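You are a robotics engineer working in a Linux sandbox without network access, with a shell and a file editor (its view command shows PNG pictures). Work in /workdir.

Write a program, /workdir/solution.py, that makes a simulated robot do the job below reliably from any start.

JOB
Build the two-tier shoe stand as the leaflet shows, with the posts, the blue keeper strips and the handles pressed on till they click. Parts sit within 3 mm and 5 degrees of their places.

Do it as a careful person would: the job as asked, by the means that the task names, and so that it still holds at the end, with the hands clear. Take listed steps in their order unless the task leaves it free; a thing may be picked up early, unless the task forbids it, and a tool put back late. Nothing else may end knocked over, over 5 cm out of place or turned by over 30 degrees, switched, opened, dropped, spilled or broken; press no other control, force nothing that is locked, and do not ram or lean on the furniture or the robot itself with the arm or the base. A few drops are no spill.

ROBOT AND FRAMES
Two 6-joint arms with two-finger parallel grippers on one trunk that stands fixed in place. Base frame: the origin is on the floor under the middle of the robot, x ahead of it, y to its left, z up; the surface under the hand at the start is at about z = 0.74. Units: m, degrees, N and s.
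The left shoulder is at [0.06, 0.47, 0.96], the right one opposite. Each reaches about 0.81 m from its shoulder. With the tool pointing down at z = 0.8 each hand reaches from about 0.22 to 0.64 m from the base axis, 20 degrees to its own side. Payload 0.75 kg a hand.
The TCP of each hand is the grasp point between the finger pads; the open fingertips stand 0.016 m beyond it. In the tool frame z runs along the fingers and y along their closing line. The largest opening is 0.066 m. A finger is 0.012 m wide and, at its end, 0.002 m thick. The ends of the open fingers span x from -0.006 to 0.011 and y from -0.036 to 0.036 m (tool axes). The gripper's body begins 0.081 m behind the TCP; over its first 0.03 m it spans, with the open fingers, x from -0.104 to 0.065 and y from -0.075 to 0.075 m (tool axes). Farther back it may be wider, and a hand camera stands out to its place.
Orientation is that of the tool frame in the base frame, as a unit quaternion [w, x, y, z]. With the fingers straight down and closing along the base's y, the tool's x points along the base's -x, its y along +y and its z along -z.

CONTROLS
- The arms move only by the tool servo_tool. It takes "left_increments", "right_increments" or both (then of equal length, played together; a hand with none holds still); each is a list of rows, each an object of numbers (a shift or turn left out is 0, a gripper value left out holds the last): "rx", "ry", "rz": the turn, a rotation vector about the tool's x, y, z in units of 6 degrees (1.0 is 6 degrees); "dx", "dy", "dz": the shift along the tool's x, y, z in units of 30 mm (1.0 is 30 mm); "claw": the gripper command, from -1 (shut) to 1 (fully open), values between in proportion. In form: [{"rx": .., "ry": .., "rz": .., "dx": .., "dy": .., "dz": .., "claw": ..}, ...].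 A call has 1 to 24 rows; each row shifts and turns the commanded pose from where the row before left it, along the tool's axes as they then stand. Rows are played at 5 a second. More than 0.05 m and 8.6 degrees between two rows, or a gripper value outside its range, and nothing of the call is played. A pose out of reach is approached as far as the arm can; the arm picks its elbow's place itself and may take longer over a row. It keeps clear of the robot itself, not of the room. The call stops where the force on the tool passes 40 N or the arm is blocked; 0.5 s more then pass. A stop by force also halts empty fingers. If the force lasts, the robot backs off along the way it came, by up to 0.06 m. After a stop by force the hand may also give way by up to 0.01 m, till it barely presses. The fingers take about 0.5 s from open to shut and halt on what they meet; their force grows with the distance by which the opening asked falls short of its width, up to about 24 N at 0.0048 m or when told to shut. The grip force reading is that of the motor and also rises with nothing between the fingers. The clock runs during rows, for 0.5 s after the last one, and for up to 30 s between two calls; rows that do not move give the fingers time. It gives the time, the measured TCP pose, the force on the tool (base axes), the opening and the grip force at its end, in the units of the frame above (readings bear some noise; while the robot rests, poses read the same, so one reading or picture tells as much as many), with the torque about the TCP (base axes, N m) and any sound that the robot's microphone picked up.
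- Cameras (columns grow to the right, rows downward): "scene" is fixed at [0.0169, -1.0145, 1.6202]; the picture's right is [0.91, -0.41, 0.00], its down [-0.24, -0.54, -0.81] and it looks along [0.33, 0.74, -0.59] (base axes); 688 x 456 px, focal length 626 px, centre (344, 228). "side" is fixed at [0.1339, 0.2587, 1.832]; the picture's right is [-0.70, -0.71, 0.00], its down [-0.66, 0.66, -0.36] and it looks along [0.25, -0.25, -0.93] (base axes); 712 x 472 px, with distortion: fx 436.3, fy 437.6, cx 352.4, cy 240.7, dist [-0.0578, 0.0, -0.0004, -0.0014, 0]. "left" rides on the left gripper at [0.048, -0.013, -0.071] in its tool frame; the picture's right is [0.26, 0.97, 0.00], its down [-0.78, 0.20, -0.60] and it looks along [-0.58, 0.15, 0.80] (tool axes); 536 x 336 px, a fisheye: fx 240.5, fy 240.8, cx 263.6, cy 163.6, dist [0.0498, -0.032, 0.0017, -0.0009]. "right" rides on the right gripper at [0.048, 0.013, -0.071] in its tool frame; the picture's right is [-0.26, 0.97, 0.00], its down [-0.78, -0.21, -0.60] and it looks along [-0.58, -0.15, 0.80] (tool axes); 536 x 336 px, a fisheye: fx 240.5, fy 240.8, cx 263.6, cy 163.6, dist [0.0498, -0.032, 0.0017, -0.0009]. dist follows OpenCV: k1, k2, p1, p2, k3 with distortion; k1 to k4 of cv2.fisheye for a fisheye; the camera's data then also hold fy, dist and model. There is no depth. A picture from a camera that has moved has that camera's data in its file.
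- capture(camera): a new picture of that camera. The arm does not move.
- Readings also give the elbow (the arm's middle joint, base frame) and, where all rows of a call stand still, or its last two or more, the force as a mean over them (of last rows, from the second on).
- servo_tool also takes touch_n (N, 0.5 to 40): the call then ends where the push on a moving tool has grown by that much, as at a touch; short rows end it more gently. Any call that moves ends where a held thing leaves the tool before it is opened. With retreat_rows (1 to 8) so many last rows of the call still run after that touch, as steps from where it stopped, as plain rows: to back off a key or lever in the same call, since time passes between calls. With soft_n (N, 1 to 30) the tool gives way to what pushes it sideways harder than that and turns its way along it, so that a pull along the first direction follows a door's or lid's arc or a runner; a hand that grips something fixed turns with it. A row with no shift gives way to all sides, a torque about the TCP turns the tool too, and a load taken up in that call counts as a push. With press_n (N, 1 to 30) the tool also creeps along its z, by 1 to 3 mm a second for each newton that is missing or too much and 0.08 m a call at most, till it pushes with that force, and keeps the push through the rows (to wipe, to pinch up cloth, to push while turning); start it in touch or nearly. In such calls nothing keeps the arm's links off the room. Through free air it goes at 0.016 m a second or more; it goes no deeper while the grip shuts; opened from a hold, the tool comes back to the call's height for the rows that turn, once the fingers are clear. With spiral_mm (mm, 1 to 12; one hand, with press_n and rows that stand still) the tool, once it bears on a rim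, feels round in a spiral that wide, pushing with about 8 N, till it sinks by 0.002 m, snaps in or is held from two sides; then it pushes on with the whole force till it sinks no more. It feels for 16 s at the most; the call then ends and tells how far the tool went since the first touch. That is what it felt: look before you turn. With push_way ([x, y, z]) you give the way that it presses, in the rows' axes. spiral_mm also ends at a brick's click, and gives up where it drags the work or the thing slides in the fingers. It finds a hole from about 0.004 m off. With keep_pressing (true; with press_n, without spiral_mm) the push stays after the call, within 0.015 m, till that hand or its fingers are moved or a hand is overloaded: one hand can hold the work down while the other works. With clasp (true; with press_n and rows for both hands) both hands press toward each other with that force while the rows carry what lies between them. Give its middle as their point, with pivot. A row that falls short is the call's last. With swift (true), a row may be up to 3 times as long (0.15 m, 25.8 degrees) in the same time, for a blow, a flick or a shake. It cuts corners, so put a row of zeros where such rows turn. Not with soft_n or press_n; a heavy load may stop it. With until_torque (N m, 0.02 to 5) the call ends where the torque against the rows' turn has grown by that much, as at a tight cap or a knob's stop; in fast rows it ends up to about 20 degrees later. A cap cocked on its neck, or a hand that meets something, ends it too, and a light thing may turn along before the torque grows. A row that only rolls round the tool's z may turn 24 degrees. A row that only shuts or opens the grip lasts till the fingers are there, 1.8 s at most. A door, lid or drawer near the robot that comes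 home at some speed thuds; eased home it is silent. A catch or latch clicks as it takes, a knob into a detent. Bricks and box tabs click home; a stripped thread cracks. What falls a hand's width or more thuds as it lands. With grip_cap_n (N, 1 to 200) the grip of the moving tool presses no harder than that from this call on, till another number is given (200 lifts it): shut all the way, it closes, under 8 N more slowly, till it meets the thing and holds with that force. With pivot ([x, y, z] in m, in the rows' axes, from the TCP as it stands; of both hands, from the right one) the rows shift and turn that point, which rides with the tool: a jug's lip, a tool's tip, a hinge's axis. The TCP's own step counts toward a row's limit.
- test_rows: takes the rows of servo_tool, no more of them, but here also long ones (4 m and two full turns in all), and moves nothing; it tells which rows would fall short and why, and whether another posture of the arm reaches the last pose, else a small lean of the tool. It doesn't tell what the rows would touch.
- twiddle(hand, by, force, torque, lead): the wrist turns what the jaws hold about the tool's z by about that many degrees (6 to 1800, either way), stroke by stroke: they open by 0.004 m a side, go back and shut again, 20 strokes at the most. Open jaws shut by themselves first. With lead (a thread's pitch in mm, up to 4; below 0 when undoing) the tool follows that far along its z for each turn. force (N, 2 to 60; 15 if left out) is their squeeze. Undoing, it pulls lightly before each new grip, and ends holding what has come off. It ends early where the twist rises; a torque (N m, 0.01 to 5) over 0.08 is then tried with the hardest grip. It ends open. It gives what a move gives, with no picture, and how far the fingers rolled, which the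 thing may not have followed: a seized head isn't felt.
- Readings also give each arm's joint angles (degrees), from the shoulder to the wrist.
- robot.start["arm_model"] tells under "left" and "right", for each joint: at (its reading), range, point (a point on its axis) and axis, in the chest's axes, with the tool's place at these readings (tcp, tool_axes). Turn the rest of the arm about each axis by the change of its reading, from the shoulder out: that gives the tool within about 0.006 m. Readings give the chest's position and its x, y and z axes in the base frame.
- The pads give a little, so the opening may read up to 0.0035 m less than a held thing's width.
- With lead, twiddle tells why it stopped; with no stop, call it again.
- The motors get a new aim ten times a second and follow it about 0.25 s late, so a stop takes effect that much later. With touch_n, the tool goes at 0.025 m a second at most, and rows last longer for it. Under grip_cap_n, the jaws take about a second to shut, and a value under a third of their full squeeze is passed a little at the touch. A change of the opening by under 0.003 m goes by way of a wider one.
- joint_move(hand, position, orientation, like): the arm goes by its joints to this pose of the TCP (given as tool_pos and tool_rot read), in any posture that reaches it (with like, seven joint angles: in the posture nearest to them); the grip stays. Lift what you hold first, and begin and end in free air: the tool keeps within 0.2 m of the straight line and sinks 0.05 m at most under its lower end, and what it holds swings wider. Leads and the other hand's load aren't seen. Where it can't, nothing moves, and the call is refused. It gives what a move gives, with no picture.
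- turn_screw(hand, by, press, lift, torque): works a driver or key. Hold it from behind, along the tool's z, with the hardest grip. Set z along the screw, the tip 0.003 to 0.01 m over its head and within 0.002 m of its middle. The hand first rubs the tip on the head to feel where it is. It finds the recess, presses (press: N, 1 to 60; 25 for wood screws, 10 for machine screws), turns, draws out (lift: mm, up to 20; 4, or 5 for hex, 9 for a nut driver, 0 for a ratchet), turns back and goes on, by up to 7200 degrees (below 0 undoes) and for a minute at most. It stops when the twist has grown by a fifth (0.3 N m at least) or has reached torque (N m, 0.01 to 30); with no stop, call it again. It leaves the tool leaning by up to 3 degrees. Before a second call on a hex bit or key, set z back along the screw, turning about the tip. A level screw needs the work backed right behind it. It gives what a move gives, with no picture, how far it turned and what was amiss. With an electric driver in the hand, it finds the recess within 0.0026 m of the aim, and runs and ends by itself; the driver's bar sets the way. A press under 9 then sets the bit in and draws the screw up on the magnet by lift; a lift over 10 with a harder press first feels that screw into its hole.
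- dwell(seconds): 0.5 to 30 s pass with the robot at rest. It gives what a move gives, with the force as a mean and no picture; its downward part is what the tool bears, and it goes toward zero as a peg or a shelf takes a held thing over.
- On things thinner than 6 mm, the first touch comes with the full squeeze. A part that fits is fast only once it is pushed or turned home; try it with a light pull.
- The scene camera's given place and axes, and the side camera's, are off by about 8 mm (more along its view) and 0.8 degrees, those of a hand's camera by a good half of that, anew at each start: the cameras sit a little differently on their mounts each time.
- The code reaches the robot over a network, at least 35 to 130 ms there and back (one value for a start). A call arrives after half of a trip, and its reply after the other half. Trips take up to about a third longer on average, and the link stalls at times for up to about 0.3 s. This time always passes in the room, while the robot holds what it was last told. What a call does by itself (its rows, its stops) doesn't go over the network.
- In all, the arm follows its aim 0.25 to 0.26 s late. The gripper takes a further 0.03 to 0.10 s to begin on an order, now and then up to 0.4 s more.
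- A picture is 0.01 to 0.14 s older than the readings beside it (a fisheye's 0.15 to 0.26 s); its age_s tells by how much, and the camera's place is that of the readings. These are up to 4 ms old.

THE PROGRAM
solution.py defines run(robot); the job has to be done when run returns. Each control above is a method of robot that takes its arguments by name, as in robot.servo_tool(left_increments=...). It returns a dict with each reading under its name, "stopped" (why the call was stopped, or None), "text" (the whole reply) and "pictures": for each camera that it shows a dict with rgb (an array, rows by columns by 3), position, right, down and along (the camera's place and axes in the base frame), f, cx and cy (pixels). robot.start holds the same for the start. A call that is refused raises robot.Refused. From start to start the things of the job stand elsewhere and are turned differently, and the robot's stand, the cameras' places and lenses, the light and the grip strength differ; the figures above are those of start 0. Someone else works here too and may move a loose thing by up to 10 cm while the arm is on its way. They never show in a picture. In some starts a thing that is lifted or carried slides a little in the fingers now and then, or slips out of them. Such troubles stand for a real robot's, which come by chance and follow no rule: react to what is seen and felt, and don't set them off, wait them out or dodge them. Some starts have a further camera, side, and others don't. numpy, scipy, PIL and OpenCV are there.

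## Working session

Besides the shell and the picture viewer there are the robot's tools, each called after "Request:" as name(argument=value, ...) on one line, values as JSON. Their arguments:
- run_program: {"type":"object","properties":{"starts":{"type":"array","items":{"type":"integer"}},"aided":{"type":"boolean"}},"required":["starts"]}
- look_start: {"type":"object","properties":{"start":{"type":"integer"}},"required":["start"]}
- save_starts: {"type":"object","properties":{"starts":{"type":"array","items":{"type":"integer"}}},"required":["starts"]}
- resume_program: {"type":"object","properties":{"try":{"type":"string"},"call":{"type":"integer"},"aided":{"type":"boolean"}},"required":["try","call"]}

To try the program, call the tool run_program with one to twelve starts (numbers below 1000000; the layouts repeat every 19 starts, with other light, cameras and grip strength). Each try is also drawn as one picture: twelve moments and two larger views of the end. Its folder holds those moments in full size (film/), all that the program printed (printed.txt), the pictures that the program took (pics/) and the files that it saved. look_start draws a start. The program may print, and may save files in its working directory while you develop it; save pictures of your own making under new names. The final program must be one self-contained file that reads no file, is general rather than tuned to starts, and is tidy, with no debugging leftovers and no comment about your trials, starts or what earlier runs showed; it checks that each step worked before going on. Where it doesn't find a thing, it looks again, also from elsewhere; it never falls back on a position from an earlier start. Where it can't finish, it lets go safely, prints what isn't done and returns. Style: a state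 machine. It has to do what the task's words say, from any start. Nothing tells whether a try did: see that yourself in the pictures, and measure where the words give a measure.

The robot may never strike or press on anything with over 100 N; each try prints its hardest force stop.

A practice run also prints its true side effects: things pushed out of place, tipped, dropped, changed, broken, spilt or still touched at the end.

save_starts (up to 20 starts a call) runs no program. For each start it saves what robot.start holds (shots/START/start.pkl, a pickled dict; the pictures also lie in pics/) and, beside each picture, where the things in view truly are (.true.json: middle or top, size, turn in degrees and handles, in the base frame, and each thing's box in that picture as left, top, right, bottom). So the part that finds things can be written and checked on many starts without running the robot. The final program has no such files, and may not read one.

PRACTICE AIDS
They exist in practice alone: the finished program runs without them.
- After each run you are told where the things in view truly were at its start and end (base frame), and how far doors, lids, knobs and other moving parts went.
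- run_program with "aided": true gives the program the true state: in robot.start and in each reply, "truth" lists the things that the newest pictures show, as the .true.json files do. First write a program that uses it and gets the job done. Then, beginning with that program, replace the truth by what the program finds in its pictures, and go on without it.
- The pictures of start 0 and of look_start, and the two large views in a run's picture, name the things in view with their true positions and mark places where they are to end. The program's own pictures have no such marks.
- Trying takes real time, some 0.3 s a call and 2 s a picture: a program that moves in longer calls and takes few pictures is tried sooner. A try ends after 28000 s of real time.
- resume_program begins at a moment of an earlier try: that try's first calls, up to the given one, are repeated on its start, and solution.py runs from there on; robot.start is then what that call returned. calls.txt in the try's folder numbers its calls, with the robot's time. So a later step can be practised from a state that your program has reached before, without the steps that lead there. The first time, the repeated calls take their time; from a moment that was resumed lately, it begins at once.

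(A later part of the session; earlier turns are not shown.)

```bash
cd /workdir; cat src/a_geom.py src/b_shapes.py src/bb_parts.py
```

```text
"""Builds the two-tier shoe stand with two arms and their hand cameras."""
import contextlib
import itertools
import re

import cv2
import numpy as np
from scipy.ndimage import map_coordinates
from scipy.spatial import cKDTree
from scipy.spatial.transform import Rotation

TABLE = 0.74
X, Y, Z = np.eye(3)
MM = 0.001
DEG = np.pi / 180
RANDOM = np.random.default_rng(0)


# ------------------------------------------------------------------ geometry

def turn(vector):
    """Rotation matrix of a rotation vector."""
    return cv2.Rodrigues(np.asarray(vector, float))[0]


def turn_vector(rot):
    return Rotation.from_matrix(rot).as_rotvec()


def pose(position=(0, 0, 0), rot=None):
    result = np.eye(4)
    result[:3, 3] = position
    if rot is not None:
        result[:3, :3] = rot
    return result


def flat_pose(x, y, yaw, z=TABLE):
    return pose((x, y, z), turn(Z * yaw))


def scattered(count, millimetres, degrees):
    """Random poses with these spreads along and about the axes."""
    poses = np.tile(pose(), (count, 1, 1))
    poses[:, :3, 3] = RANDOM.normal(size=(count, 3)) * millimetres * MM
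    poses[:, :3, :3] = Rotation.from_euler("xyz", RANDOM.normal(size=(count, 3)) * degrees * DEG).as_matrix()
    return poses


def yaw_of(T):
    return np.arctan2(T[1, 0], T[0, 0])


def inverse(T):
    return np.linalg.inv(T)


def apply(T, points):
    return np.asarray(points) @ T[:3, :3].T + T[:3, 3]


def apply_each(poses, points):
    """The same points carried by each pose of an array."""
    return points @ np.swapaxes(poses[..., :3, :3], -1, -2) + poses[..., None, :3, 3]


def shifted(T, shift):
    return pose(shift) @ T


def nudged(T, step):
    """T shifted by step[:3] and turned about its own origin by step[3:]."""
    return pose(T[:3, 3] + step[:3], turn(step[3:]) @ T[:3, :3])


def difference(A, B):
    """The step that nudges B onto A."""
    rotation = turn_vector(A[..., :3, :3] @ np.swapaxes(B[..., :3, :3], -1, -2))
    return np.concatenate([A[..., :3, 3] - B[..., :3, 3], rotation], axis=-1)


def norm(v):
    return np.sqrt(np.sum(np.square(v), axis=-1))


def unit(v):
    return v / np.maximum(norm(v), 1e-12)[..., None]


def skew(v):
    return np.array([[0, -v[2], v[1]], [v[2], 0, -v[0]], [-v[1], v[0], 0]])


def spaced(a, b, step):
    """Points about one step apart between a and b, the ends left out."""
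    a, b = np.asarray(a, float), np.asarray(b, float)
    count = max(1, int(round(norm(b - a) / step)))
    return a + np.outer((np.arange(count) + 0.5) / count, b - a)


def thinned(points, step):
    """One of the points from each cube of that size."""
    return points[np.unique(np.round(points / step), axis=0, return_index=True)[1]]


# ------------------------------------------------------------- part drawings

CONTOUR, CREASE, HOLE = range(3)
FILLET = 0.8 * MM


class Shape:
    """A solid made of boxes and cylinders, with the edges that a camera sees of it."""

    def __init__(self, name, colour, boxes=(), cylinders=(), tube=None, holes=(), step=2.5 * MM, rim_points=12):
        self.name, self.colour, self.step, self.rim_points = name, colour, step, rim_points
        self.boxes = np.array([np.sort(box, axis=0) for box in boxes], float).reshape(-1, 2, 3)
        rounds = list(cylinders)
        if tube is not None:
            rounds += [(a, b, tube[1]) for a, b in zip(tube[0], tube[0][1:])]
        self.starts = np.array([c[0] for c in rounds], float).reshape(-1, 3)
        self.ends = np.array([c[1] for c in rounds], float).reshape(-1, 3)
        self.radii = np.array([c[2] for c in rounds], float)
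        self.lengths = norm(self.ends - self.starts)
        self.axes = unit(self.ends - self.starts)
        self.edges = self._sharp_edges(len(cylinders), holes)
        spine = [np.r_[p, axis, r] for a, b, axis, r in zip(self.starts, self.ends, self.axes, self.radii)
                 for p in spaced(a, b, step)]
        self.spine = np.array(spine).reshape(-1, 7)
        skin = np.vstack([self.edges[:, :3]] + [p[:3] + self._ring(p[3:6], p[6]) * p[6] for p in self.spine])
        self.skin = thinned(skin, 3 * MM)
        self.hull = thinned(skin, 12 * MM)
        lattice = np.array(list(itertools.product(*map(np.arange, skin.min(0) + 3 * MM, skin.max(0), [4 * MM] * 3))))
        self.flesh = lattice[self.contains(lattice)]

    def contains(self, points):
        points = points[:, None]
        in_box = ((points > self.boxes[:, 0]) & (points < self.boxes[:, 1])).all(2).any(1)
        along = ((points - self.starts) * self.axes).sum(2)
        across = norm(points - self.starts - along[..., None] * self.axes)
        return in_box | ((along > 0) & (along < self.lengths) & (across < self.radii)).any(1)

    def _ring(self, axis, radius):
        u = unit(np.cross(axis, X if abs(axis[0]) < 0.9 else Y))
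        angles = np.linspace(0, 2 * np.pi, max(self.rim_points, int(3 * np.pi * radius / self.step)), endpoint=False)
        return np.outer(np.cos(angles), u) + np.outer(np.sin(angles), np.cross(axis, u))

    def _sharp_edges(self, capped, holes):
        """Rows of a point, the normals of the two faces that meet there, and a flag for a hole's rim."""
        rows = []
        for box in self.boxes:
            for axis, s, t in itertools.product(range(3), (0, 1), (0, 1)):
                i, j = (axis + 1) % 3, (axis + 2) % 3
                a, b = box.copy()
                a[i] = b[i] = box[s, i]
                a[j] = b[j] = box[t, j]
                faces = np.r_[np.eye(3)[i] * (2 * s - 1), np.eye(3)[j] * (2 * t - 1)]
                rows += [np.r_[p, faces, 0] for p in spaced(a, b, self.step)]
        for k in range(capped):
            for centre, sign in ((self.starts[k], -1), (self.ends[k], 1)):
                rows += [np.r_[centre + out * self.radii[k], self.axes[k] * sign, out, 0]
                         for out in self._ring(self.axes[k], self.radii[k])]
        rows = np.array(rows)
        aside = (rows[:, 3:6] - rows[:, 6:9]) * 0.2 * MM
        rows = list(rows[~self.contains(rows[:, :3] + aside) & ~self.contains(rows[:, :3] - aside)])
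        for centre, axis, radius in holes:
            rows += [np.r_[centre + out * radius, axis, -out, 1] for out in self._ring(axis, radius)]
        return np.array(rows)

    def outline(self, eye):
        """Edge points that face the eye, their tangents, their outward ways and their kinds."""
        point, first, second, hole = np.split(self.edges, (3, 6, 9), axis=1)
        sight = unit(eye - point)
        front = np.c_[(first * sight).sum(1), (second * sight).sum(1)]
        hole = hole[:, 0] > 0
        kind = np.where(hole, HOLE, np.where(front.min(1) <= 0, CONTOUR, CREASE))
        keep = np.where(hole, front[:, 0] > 0.3, np.where(kind == CONTOUR, front.max(1) > 0, front.min(1) > 0.2))
        tangent, bisector = np.cross(first, second), unit(first + second)
        grazed = unit(np.cross(tangent, sight))
        grazed *= np.sign((grazed * bisector).sum(1, keepdims=True))
        normal = np.where((kind == CONTOUR)[:, None], grazed, bisector)
        point = point + (normal - first - second) * FILLET * ~hole[:, None]
        centre, axis, radius = np.split(self.spine, (3, 6), axis=1)
        away = eye - centre
        away -= (away * axis).sum(1, keepdims=True) * axis
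        cosine = np.minimum(radius / np.maximum(norm(away), 1e-9)[:, None], 1)
        side = np.cross(axis, unit(away)) * np.sqrt(1 - cosine ** 2)
        out = np.vstack([unit(away) * cosine + side, unit(away) * cosine - side])
        return (np.vstack([point[keep], np.tile(centre, (2, 1)) + out * np.tile(radius, (2, 1))]),
                np.vstack([tangent[keep], axis, axis]),
                np.vstack([normal[keep], out]),
                np.r_[kind[keep], np.full(len(out), CONTOUR)])

    def depth(self, eye, rays):
        """How far each ray from the eye runs before it meets the solid."""
        result = np.full(len(rays), np.inf)
        with np.errstate(divide="ignore", invalid="ignore"):
            if len(self.boxes):
                enter, leave = 0.0, np.inf
                for k in range(3):
                    a, b = ((self.boxes[:, s, k] - eye[k]) / rays[:, k, None] for s in (0, 1))
                    enter, leave = np.maximum(enter, np.minimum(a, b)), np.minimum(leave, np.maximum(a, b))
                result = np.where(enter < leave, enter, np.inf).min(1)
            if len(self.radii):
                height = ((eye - self.starts) * self.axes).sum(1)
                offset = eye - self.starts - height[:, None] * self.axes
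                slope = rays @ self.axes.T
                a, b = 1 - slope ** 2, rays @ offset.T
                root = np.sqrt(b * b - a * (norm(offset) ** 2 - self.radii ** 2))
                low, high = -height / slope, (self.lengths - height) / slope
                enter = np.maximum(np.maximum((-b - root) / a, np.minimum(low, high)), 0)
                leave = np.minimum((-b + root) / a, np.maximum(low, high))
                result = np.minimum(result, np.where(enter < leave, enter, np.inf).min(1))
        return result


# ---------------------------------------------- the kit (dimensions in mm)

HALF_DEPTH, HALF_WIDTH = 90, 155  # from the stand's middle to the posts
POCKETS, PINS, ENDS = (-54, -18, 18, 54), (-36, 36), (-HALF_DEPTH, HALF_DEPTH)
POCKET_FLOOR, BAR_TOP, RING_TOP, PIN_TOP = 10, 20.7, 26, 28
LOWER_TIER = 10.3
POST_FOOT, POST_SHOULDER, POST_TOP = 18, 139, 183.2
UPPER_TIER = LOWER_TIER + RING_TOP - POST_FOOT + POST_SHOULDER
ROD_RADIUS, ROD_END = 5, 162
STRIP_TOP = 12.6


def mm(*values):
    return np.array(values, float) * MM


def upright(x, y, low, high, radius):
    return mm(x, y, low), mm(x, y, high), radius * MM


def side_bar(y, z, outward):
    """Boxes and cylinders of a bar whose pockets are walled on the outward side."""
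    def box(x0, x1, y0, y1, z0, z1):
        return mm((x0, y + outward * y0, z + z0), (x1, y + outward * y1, z + z1))

    cuts = [-82] + [x + side for x in POCKETS for side in (-5.7, 5.7)] + [82]
    boxes = [box(-82, 82, -12, 12, 1, POCKET_FLOOR), box(-82, 82, 8, 12, POCKET_FLOOR, BAR_TOP)]
    boxes += [box(a, b, -12, 8, POCKET_FLOOR, BAR_TOP) for a, b in zip(cuts[::2], cuts[1::2])]
    pins = [upright(x, y, z + BAR_TOP, z + PIN_TOP, 2.7) for x in PINS]
    return boxes, pins + [upright(x, y, z / 2, z + RING_TOP, 11.8) for x in ENDS]


def base_frame():
    left, right = (side_bar(side * HALF_WIDTH, LOWER_TIER, side) for side in (1, -1))
    rails = [mm((x - 5.9, -HALF_WIDTH, 12), (x + 5.9, HALF_WIDTH, 22)) for x in ENDS]
    return left[0] + right[0] + rails, left[1] + right[1]


def arch(angle):
    return mm(HALF_DEPTH * np.cos(angle), 0, 29.5 + 62.4 * np.sin(angle))


FRAME = Shape("base frame", "grey", *base_frame(), step=3 * MM)
BAR = Shape("side bar", "grey", *side_bar(0, 0, 1))
ROD = Shape("rod", "steel", cylinders=[(mm(-ROD_END, 0, 0), mm(ROD_END, 0, 0), ROD_RADIUS * MM)],
            step=3 * MM, rim_points=40)
STRIP = Shape("keeper strip", "blue", [mm((-69, -12, 0), (69, 12, STRIP_TOP))],
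              holes=[(mm(x, 0, STRIP_TOP), Z, 3.1 * MM) for x in PINS])
POST = Shape("post", "grey", cylinders=[upright(0, 0, 0, POST_FOOT, 5.9), upright(0, 0, POST_FOOT, POST_SHOULDER, 8.7),
                                        upright(0, 0, POST_SHOULDER, POST_TOP, 5.9)])
HANDLE = Shape("handle", "grey", cylinders=[upright(x, 0, 0, 27, 11.6) for x in ENDS],
               tube=([arch(angle) for angle in np.linspace(0, np.pi, 21)], 7.7 * MM))
```

```bash
cd /workdir; cat src/c_vision.py src/d_kin.py
```

```text
# -------------------------------------------------------------------- vision

BLUENESS = {"wood": -0.5, "table": 0.0, "steel": 0.14, "grey": 0.26, "blue": 0.8}
COLOURS = list(BLUENESS)
HALO = 0.2  # pixels by which blur may widen or narrow a whole contour


class Part:
    """A thing of known shape at an estimated pose T."""

    def __init__(self, shape, T):
        self.shape, self.T = shape, T


def ramp(value, start, end):
    return np.clip((value - start) / (end - start), 0, 1)


def sample(image, pixels, outside=0.0):
    """Bilinear samples of an image at an array of (column, row) places."""
    flat = np.asarray(pixels, np.float32).reshape(-1, 2)
    padded = np.zeros((len(flat) // 1024 + 1, 1024, 2), np.float32)
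    padded.reshape(-1, 2)[:len(flat)] = flat
    values = cv2.remap(image, padded, None, cv2.INTER_LINEAR, borderValue=(outside,) * 3)
    return values.reshape(-1, *image.shape[2:])[:len(flat)].reshape(pixels.shape[:-1] + image.shape[2:])


class View:
    """A picture with its lens, its estimated camera pose T and its colour maps."""

    def __init__(self, picture, table_colour=None, joints=None):
        self.joints = joints
        self.focal = np.array([picture["f"], picture["fy"]])
        self.centre = np.array([picture["cx"], picture["cy"]])
        self.dist = np.array(picture["dist"])
        axes = np.array([picture["right"], picture["down"], picture["along"]]).T
        self.T = pose(picture["position"], Rotation.from_matrix(axes).as_matrix())
        self.raw = np.asarray(picture["rgb"], np.float32)
        self.balance(self._commonest_colour() if table_colour is None else table_colour)

    def balance(self, table_colour):
        """Scales the colours so that the table is white, and makes the maps."""
        rgb = self.raw / np.float32(table_colour)
        pixels = cv2.blur(rgb, (5, 5))[::4, ::4].reshape(-1, 3)
        white = pixels[(np.ptp(pixels, axis=1) < 0.04) & (pixels[:, 1] > 0.55), 1]
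        self.table_colour = table_colour
        self.rgb = rgb / np.float32(np.percentile(white, 60) if len(white) > 200 else 1)
        soft = cv2.GaussianBlur(self.rgb, (0, 0), 0.8) + 0.02
        self.light = soft.mean(2)
        self.blueness = np.log(2 * soft[..., 2] / (soft[..., 0] + soft[..., 1]))
        self.redness = np.log(soft[..., 0] / soft[..., 1])
        self.greenness = -self.redness - 0.4 * self.blueness
        self.black = self._black_things()
        self.usable = 1 - cv2.dilate(self.black, np.ones((3, 3), np.uint8)).astype(np.float32)

    def _commonest_colour(self):
        """The colour of the work table: the least blue of the large pale areas."""
        pixels = cv2.blur(self.raw, (5, 5))[::4, ::4].reshape(-1, 3) + 1
        blueness = np.log(2 * pixels[:, 2] / (pixels[:, 0] + pixels[:, 1]))
        pale = (abs(np.log(pixels[:, 0] / pixels[:, 1])) < 0.22) & (abs(blueness) < 0.3)
        pale &= pixels[:, 1] > 0.6 * np.percentile(pixels[:, 1], 90)
        grid = np.arange(-0.3, 0.3, 0.005)
        counts = (abs(blueness[pale] - grid[:, None]) < 0.015).sum(1)
        first = np.argmax(counts > 0.3 * counts.max())
        peak = grid[first + np.argmax(counts[first:first + 7])]
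        return np.median(pixels[pale & (abs(blueness - peak) < 0.02)], axis=0)

    def _black_things(self):
        """Mask of the grippers and the lens's rim."""
        dark = (self.light < 0.2) | ((self.light < 0.36) & (self.blueness < 0.23) & (self.blueness > -0.2))
        dark = cv2.morphologyEx(dark.astype(np.uint8), cv2.MORPH_OPEN, np.ones((3, 3), np.uint8))
        _, labels, stats, _ = cv2.connectedComponentsWithStats(dark)
        large = stats[:, cv2.CC_STAT_AREA] > 600
        large[0] = False
        return cv2.morphologyEx(large[labels].astype(np.uint8), cv2.MORPH_CLOSE, np.ones((5, 5), np.uint8))

    def likeness(self, colour):
        """How much each pixel looks like a material, from 0 to 1."""
        b, r = self.blueness, self.redness
        if colour == "blue":
            return ramp(b, 0.38, 0.52)
        if colour == "wood":
            return ramp(b, -0.15, -0.28) * ramp(r, 0.5, 0.35)
        if colour == "steel":
            return ramp(b - r, 0.08, 0.17) * ramp(b, 0.32, 0.25) * ramp(self.greenness - 0.15 * b, 0, 0.025)
        return ramp(b, 0.12, 0.19) * ramp(b, 0.55, 0.42) * ramp(self.greenness * self.light, 0.05, 0.03)

    def project(self, points, T=None):
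        T = self.T if T is None else T
        local = (points - T[:3, 3]) @ T[:3, :3]
        radius = np.maximum(norm(local[..., :2]), 1e-9)
        angle = np.minimum(np.arctan2(radius, local[..., 2]), 1.45)
        k, s = self.dist, angle * angle
        scale = angle * (1 + s * (k[0] + s * (k[1] + s * (k[2] + s * k[3])))) / radius
        return local[..., :2] * scale[..., None] * self.focal + self.centre

    def cover(self, parts):
        """Mask of the pixels that the parts fill."""
        mask = np.zeros(self.light.shape, np.uint8)
        for part in parts:
            points = apply(part.T, np.vstack([part.shape.skin, part.shape.flesh]))
            radii = self.focal[0] * 2.5 * MM / np.maximum(norm(points - self.T[:3, 3]), 0.02)
            for pixel, radius in zip(self.project(points).round().astype(int).tolist(), radii):
                cv2.circle(mask, pixel, int(radius + 0.5), 1, -1)
        return cv2.morphologyEx(mask, cv2.MORPH_CLOSE, np.ones((3, 3), np.uint8))

    def first_hits(self, points, parts):
        """Along the sight lines to the points: distance and colour of the first part met."""
        eye = self.T[:3, 3]
        rays = unit(points - eye)
        depth, colour = np.full(len(rays), np.inf), np.full(len(rays), COLOURS.index("table"))
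        for part in parts:
            hit = part.shape.depth(apply(inverse(part.T), eye), rays @ part.T[:3, :3])
            colour[hit < depth] = COLOURS.index(part.shape.colour)
            depth = np.minimum(depth, hit)
        return depth, colour


class Edges:
    """The edges of one part that one view should show, and where the picture has them."""

    def __init__(self, view, part, scene):
        self.view, self.part = view, part
        eye = view.T[:3, 3]
        point, tangent, out, kind = part.shape.outline(apply(inverse(part.T), eye))
        keep = sample(view.usable, view.project(apply(part.T, point))) > 0.5
        point, tangent, out, kind = point[keep], tangent[keep], out[keep], kind[keep]
        beside = apply(part.T, point + out * 0.5 * MM)
        depth, behind = view.first_hits(beside, scene)
        keep = depth > norm(beside - eye) - 1 * MM
        self.point, self.kind = point[keep], kind[keep]
        contrast = BLUENESS[part.shape.colour] - np.array(list(BLUENESS.values()))[behind[keep]]
        self.polarity = np.where(self.kind == CONTOUR, np.sign(contrast), 0)
        self.sureness = np.where((self.polarity != 0) | (self.kind == HOLE), 1, 0.4)

        self.seen = view.project(apply(part.T, self.point))
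        onward = view.project(apply(part.T, self.point + tangent[keep] * part.shape.step / 25)) - self.seen
        self.along, self.size = unit(onward), np.minimum(25 * norm(onward) / 1.5, 1)
        outward = view.project(apply(part.T, self.point + out[keep] * 0.1 * MM)) - self.seen
        across = self.along[:, ::-1] * (1, -1)
        self.across = across * np.where((across * outward).sum(1) < 0, -1, 1)[:, None]

    def steps(self, reach):
        """Across each edge point, pixel by pixel: how steep the picture is, and whether that can be this edge."""
        view, colour = self.view, self.part.shape.colour
        line = self.seen[:, None] + np.arange(-reach - 3, reach + 4)[:, None] * self.across[:, None]
        rgb = sum(sample(view.rgb, line + k * self.along[:, None]) for k in (-1.2, 0, 1.2)) / 3
        clear = sample(view.usable, line) > 0.9
        clear = clear[:, :-6] & clear[:, 3:-3] & clear[:, 6:]
        own, polarity = BLUENESS[colour], self.polarity[:, None]
        self.expected = clear[:, reach] & (self.polarity != 0)
        inside = sample(view.blueness, line - 0.5 * self.across[:, None])
        inside = np.where(abs(inside[:, :-6] - own) < abs(inside[:, 2:-4] - own), inside[:, :-6], inside[:, 2:-4])
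        matches = abs(inside - own) < 0.03 + 0.35 * abs(own)
        if matches[:, reach].sum() > 10:
            own = np.median(inside[:, reach][matches[:, reach]])
        signal = rgb @ (0.5, 0.5, -np.exp(-0.75 * own)) * polarity / abs(1 - np.exp(-own))
        if colour == "steel":
            signal = np.where(polarity < 0, rgb @ (1.7, -5, 1.7), signal)
            green = sample(view.greenness, line - 0.5 * self.across[:, None]) > np.where(polarity < 0, 0.04, 0.025)
            matches = (green[:, :-6] | green[:, 2:-4]) & (inside > 0.05) & (inside < 0.3)
        signal = np.where(polarity, signal, 2 * rgb.mean(2))
        slope = (2 * (signal[:, 3:-1] - signal[:, 1:-3]) + signal[:, 4:] - signal[:, :-4]) / 3
        slope = np.where(polarity, slope, abs(slope))
        left, middle, right = slope[:, :-2], slope[:, 1:-1], slope[:, 2:]
        valid = (middle >= left) & (middle > right) & (middle > 0.12) & clear & (matches | (polarity == 0))
        between = np.clip(0.5 * (right - left) / np.maximum(2 * middle - left - right, 1e-6), -0.5, 0.5)
        return np.arange(-reach, reach + 1) + between, valid * np.minimum(middle, 0.5)

    def appeal(self, reach, blur):
        """Across each edge point, pixel by pixel: how strong a fitting step lies about there."""
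        offsets, strengths = self.steps(reach)
        nearness = np.exp(-((offsets[:, None] - np.arange(-reach, reach + 1)[:, None]) / blur) ** 2)
        return np.float32((strengths[:, None] * nearness).max(2) * (self.size * self.sureness)[:, None])

    def search(self, reaches):
        """Looks across each edge point, up to its reach in pixels either way, for the step that belongs to it."""
        self.reaches = reaches
        offsets, strengths = self.steps(int(np.ceil(reaches.max())))
        stretch = offsets.round() / reaches[:, None]
        strengths = strengths * (abs(stretch) <= 1) * ((self.polarity != 0) | (reaches <= 4))[:, None]
        best = np.arange(len(reaches)), (strengths * np.exp(-0.9 * stretch ** 2)).argmax(1)
        self.found = strengths[best] > 0
        self.seen = self.seen + offsets[best][:, None] * self.across
        self.trust = np.minimum(strengths[best] / 0.4, 1) ** 2 * self.sureness

    def misses(self):
        return ((self.view.project(apply(self.part.T, self.point)) - self.seen) * self.across).sum(1)

    def linearised(self):
        """The misses in pixels, and their derivatives by a nudge of the part and of the camera."""
        world = apply(self.part.T, self.point)
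        pixels = self.view.project(world + np.vstack([0 * X, np.eye(3) * 1e-5])[:, None])
        slope = ((pixels[1:] - pixels[0]) * self.across).sum(2).T / 1e-5
        by_part, by_view = (np.c_[slope, np.cross(world - body.T[:3, 3], slope)] for body in (self.part, self.view))
        return ((pixels[0] - self.seen) * self.across).sum(1), by_part, -by_view


class Prior:
    """The belief that a body keeps its present pose, in the room or on a carrier."""

    def __init__(self, body, millimetres, degrees, carrier=None, axes=None):
        self.body, self.carrier = body, carrier
        self.rest = body.T if carrier is None else inverse(carrier.T) @ body.T
        self.spread = np.diag(np.r_[np.ones(3) * millimetres * MM, np.ones(3) * degrees * DEG])
        if axes is not None:
            self.spread = lever(body.T[:3, 3] - axes[:3, 3]) @ np.kron(np.eye(2), axes[:3, :3]) @ self.spread
        self.weight = np.linalg.inv(self.spread @ self.spread.T)

    def pose(self):
        return self.rest if self.carrier is None else self.carrier.T @ self.rest


def lever(arm):
    """Turns a nudge about one origin into the same motion about the origin moved by arm."""
    result = np.eye(6)
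    result[:3, 3:] = -skew(arm)
    return result


def seek(prior, views, scene):
    """Moves a part to the best of many poses that its prior allows, going by its whole outline at once."""
    part = prior.body
    for reach, blur in ((30, 4), (20, 2.5), (16, 1.5)):
        all_edges = [edges for edges in (Edges(view, part, scene) for view in views) if len(edges.point)]
        tables = [(edges.linearised()[1], edges.appeal(reach, blur)) for edges in all_edges]
        best = np.zeros((1, 6))
        for sparseness in (0, 1, 2, 4, 8, 12):
            changes = RANDOM.normal(size=(500, 6)) * RANDOM.random((500, 6)) ** sparseness * (1 + sparseness / 8)
            steps = np.vstack([best, RANDOM.choice(best, 500) + changes @ prior.spread.T])
            strayed = steps + difference(part.T, prior.pose())
            score = -0.25 * ((strayed @ prior.weight) * strayed).sum(1)
            for slopes, appeal in tables:
                score += sample(appeal, np.dstack(np.broadcast_arrays(steps @ slopes.T + reach, range(len(slopes))))).sum(1)
            best = steps[np.argsort(-score)[:25 - 2 * sparseness]]
        part.T = nudged(part.T, best[0])
        if part.shape is ROD and blur < 4:
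            find_ends(part, views, scene)


def find_ends(rod, views, scene):
    """Slides a rod along itself to where the pictures show its ends."""
    start, scores = rod.T, {}
    for shift in range(-12, 13):
        rod.T, scores[shift] = start @ pose(mm(shift, 0, 0)), -0.1 * abs(shift)
        for edges in (Edges(view, rod, scene) for view in views):
            ends = abs(edges.point[:, 0]) > (ROD_END - 1) * MM
            if ends.any():
                within = edges.view.project(apply(rod.T, edges.point[ends] * (0.99, 0.5, 0.5)))
                steel = ramp(sample(edges.view.greenness, within), 0.03, 0.06)
                scores[shift] += np.sum(edges.appeal(2, 1.2)[ends, 2] * steel - 0.06)
    rod.T = start @ pose(mm(max(scores, key=scores.get), 0, 0))


class Fit:
    """Adjusts the poses that have priors until the parts' edges lie on those of the pictures."""

    def __init__(self, pairs, priors, scene=(), reach=14):
        self.bodies = list(dict.fromkeys(prior.body for prior in priors))
        self.priors, self.edges = priors, []
        scene = list(dict.fromkeys([part for _, part in pairs] + list(scene)))
        doubt = np.linalg.inv(self._beliefs()[0])
        for narrowing in (2.5, 1.5, 0.8, 0.4, 0.2, 0.0):
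            self.edges = [Edges(view, part, scene) for view, part in pairs]
            self.edges = [edges for edges in self.edges if len(edges.point)]
            for edges in self.edges:
                slopes = self._linearised(edges)[1]
                pixels = np.minimum(np.sqrt(((slopes @ doubt) * slopes).sum(1)), reach)
                edges.search(np.maximum(narrowing * pixels, 2))
            for width in (0.6, 0.35, 0.25):
                self._improve(width)
            if all(edges.reaches.max() < 2.5 for edges in self.edges):
                break

    def _slot(self, body):
        start = 6 * self.bodies.index(body)
        return slice(start, start + 6)

    def _linearised(self, edges):
        misses, by_part, by_view = edges.linearised()
        slopes = np.zeros((len(misses), 6 * len(self.bodies)))
        for body, slope in ((edges.part, by_part), (edges.view, by_view)):
            if body in self.bodies:
                slopes[:, self._slot(body)] = slope
        return misses, slopes

    def _beliefs(self):
        """The priors' share of the normal equations."""
        normal = gradient = 0
        for prior in self.priors:
            slope = np.zeros((6, 6 * len(self.bodies)))
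            slope[:, self._slot(prior.body)] = np.eye(6)
            if prior.carrier in self.bodies:
                slope[:, self._slot(prior.carrier)] = -lever(prior.pose()[:3, 3] - prior.carrier.T[:3, 3])
            normal = normal + slope.T @ prior.weight @ slope
            gradient = gradient + slope.T @ prior.weight @ difference(prior.body.T, prior.pose())
        return normal, gradient

    def _improve(self, width):
        normal, gradient = self._beliefs()
        self.evidence = np.zeros_like(normal)
        for edges in self.edges:
            misses, slopes = self._linearised(edges)
            scale = width * edges.reaches
            weight = edges.trust / (1 + (misses / scale) ** 2) ** 2 / (1.5 * scale) ** 2
            halo = weight * (edges.polarity != 0)
            weighted = slopes.T * weight - np.outer(slopes.T @ halo, halo) / (halo.sum() + HALO ** -2)
            gradient += weighted @ misses
            self.evidence += weighted @ slopes
        step = -np.linalg.solve(normal + self.evidence, gradient)
        for body in self.bodies:
            body.T = nudged(body.T, step[self._slot(body)])

    def support(self, part=None, view=None):
        """How many contour points the pictures confirm, and their share of those in sight."""
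        good = total = 0
        for edges in self.edges:
            if part in (None, edges.part) and view in (None, edges.view):
                good += edges.size @ (edges.expected & edges.found & (abs(edges.misses()) < 1))
                total += edges.size @ edges.expected
        return int(good), float(good / max(total, 1))

    def in_sight(self, part):
        return sum(edges.size @ edges.expected for edges in self.edges if edges.part is part)

    def merit(self, part):
        """The strength of all the part's confirmed edges, less a fine for those that the pictures lack."""
        return sum(np.sum(np.sqrt(edges.trust) * (abs(edges.misses()) < 0.8) - 0.25)
                   for edges in self.edges if edges.part is part)


# ---------------------------------------------------------------- kinematics

UPPER_ARM, FOREARM, HAND = 0.30585, 0.3, 0.1998
ELBOW_CRANK = 11.227 * DEG
JOINT_LOW = np.array([-110, -60, 31, -115, 15, -168]) * DEG
JOINT_HIGH = np.array([110, 67, 160, 115, 122, 168]) * DEG


def spin(axis, angles):
    """Rotations about one coordinate axis by an array of angles."""
    i, j = (axis + 1) % 3, (axis + 2) % 3
    rot = np.zeros(np.shape(angles) + (3, 3))
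    rot[..., axis, axis] = 1
    rot[..., i, i] = rot[..., j, j] = np.cos(angles)
    rot[..., j, i] = np.sin(angles)
    rot[..., i, j] = -rot[..., j, i]
    return rot


def forward(shoulder, q):
    """Tool poses and elbow places for joint angles; all rolls count anticlockwise."""
    heading = spin(2, q[..., 0])
    elbow = shoulder + UPPER_ARM * (heading @ spin(1, q[..., 1] + ELBOW_CRANK))[..., 2]
    forearm = heading @ spin(1, q[..., 1] + q[..., 2])
    T = np.zeros(q.shape[:-1] + (4, 4))
    T[..., :3, :3] = forearm @ spin(2, q[..., 3]) @ spin(1, q[..., 4]) @ spin(2, q[..., 5])
    T[..., :3, 3] = elbow + FOREARM * forearm[..., 2] + HAND * T[..., :3, 2]
    T[..., 3, 3] = 1
    return T, elbow


def backward(shoulder, T):
    """Joint angles for tool poses; a pose out of reach gives a stretched arm."""
    wrist = T[..., :3, 3] - HAND * T[..., :3, 2] - shoulder
    span = np.clip(norm(wrist), 0.05, UPPER_ARM + FOREARM - 1e-6)
    heading = np.arctan2(wrist[..., 1], wrist[..., 0])
    bend = np.arccos((span ** 2 - UPPER_ARM ** 2 - FOREARM ** 2) / (2 * UPPER_ARM * FOREARM))
    lean = np.arctan2(norm(wrist[..., :2]), wrist[..., 2])
    lean = lean - np.arccos((span ** 2 + UPPER_ARM ** 2 - FOREARM ** 2) / (2 * UPPER_ARM * span))
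    rest = np.swapaxes(spin(2, heading) @ spin(1, lean + bend), -1, -2) @ T[..., :3, :3]
    return np.stack([heading, lean - ELBOW_CRANK, bend + ELBOW_CRANK,
                     np.arctan2(rest[..., 1, 2], rest[..., 0, 2]), np.arccos(np.clip(rest[..., 2, 2], -1, 1)),
                     np.arctan2(rest[..., 2, 1], -rest[..., 2, 0])], axis=-1)


def within_range(q, spare=0):
    return ((q > JOINT_LOW + spare) & (q < JOINT_HIGH - spare)).all(-1)


def jacobian(q):
    """The tool's nudge for each radian of each joint."""
    T = forward(0 * X, q + np.vstack([np.zeros(6), np.eye(6) * 1e-6]))[0]
    rate = (T[1:] - T[0]) / 1e-6
    swirl = rate[:, :3, :3] @ T[0, :3, :3].T
    return np.c_[rate[:, :3, 3], swirl[:, 2, 1], swirl[:, 0, 2], swirl[:, 1, 0]].T


def tool_axes(heading, lean, roll=0.0):
    """The tool pointing down, leant out toward a heading and rolled about itself."""
    return spin(2, heading) @ spin(1, np.pi - lean) @ spin(2, roll)


class ArmModel:
    """Where an arm's tool and camera truly are, given the errors of its joints, its foot and its camera's mount."""

    SPREAD = np.repeat([2 * DEG, 2 * DEG, 3 * MM, 0.6 * DEG, 5 * MM, 0.3 * DEG], 3)

    def __init__(self, shoulder, stated_mount, errors=np.zeros(18)):
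        self.shoulder, self.stated_mount = shoulder, stated_mount
        self.offsets = errors[:6]
        self.foot = self.calibrated_foot = nudged(pose(shoulder), errors[6:12])
        self.mount = nudged(stated_mount, errors[12:])

    def with_errors(self, errors):
        return ArmModel(self.shoulder, self.stated_mount, errors)

    def tool(self, q):
        return self.foot @ forward(0 * X, q + self.offsets)[0]

    def camera(self, q):
        return self.tool(q) @ self.mount

    def joints(self, T):
        return backward(0 * X, inverse(self.foot) @ T) - self.offsets
```

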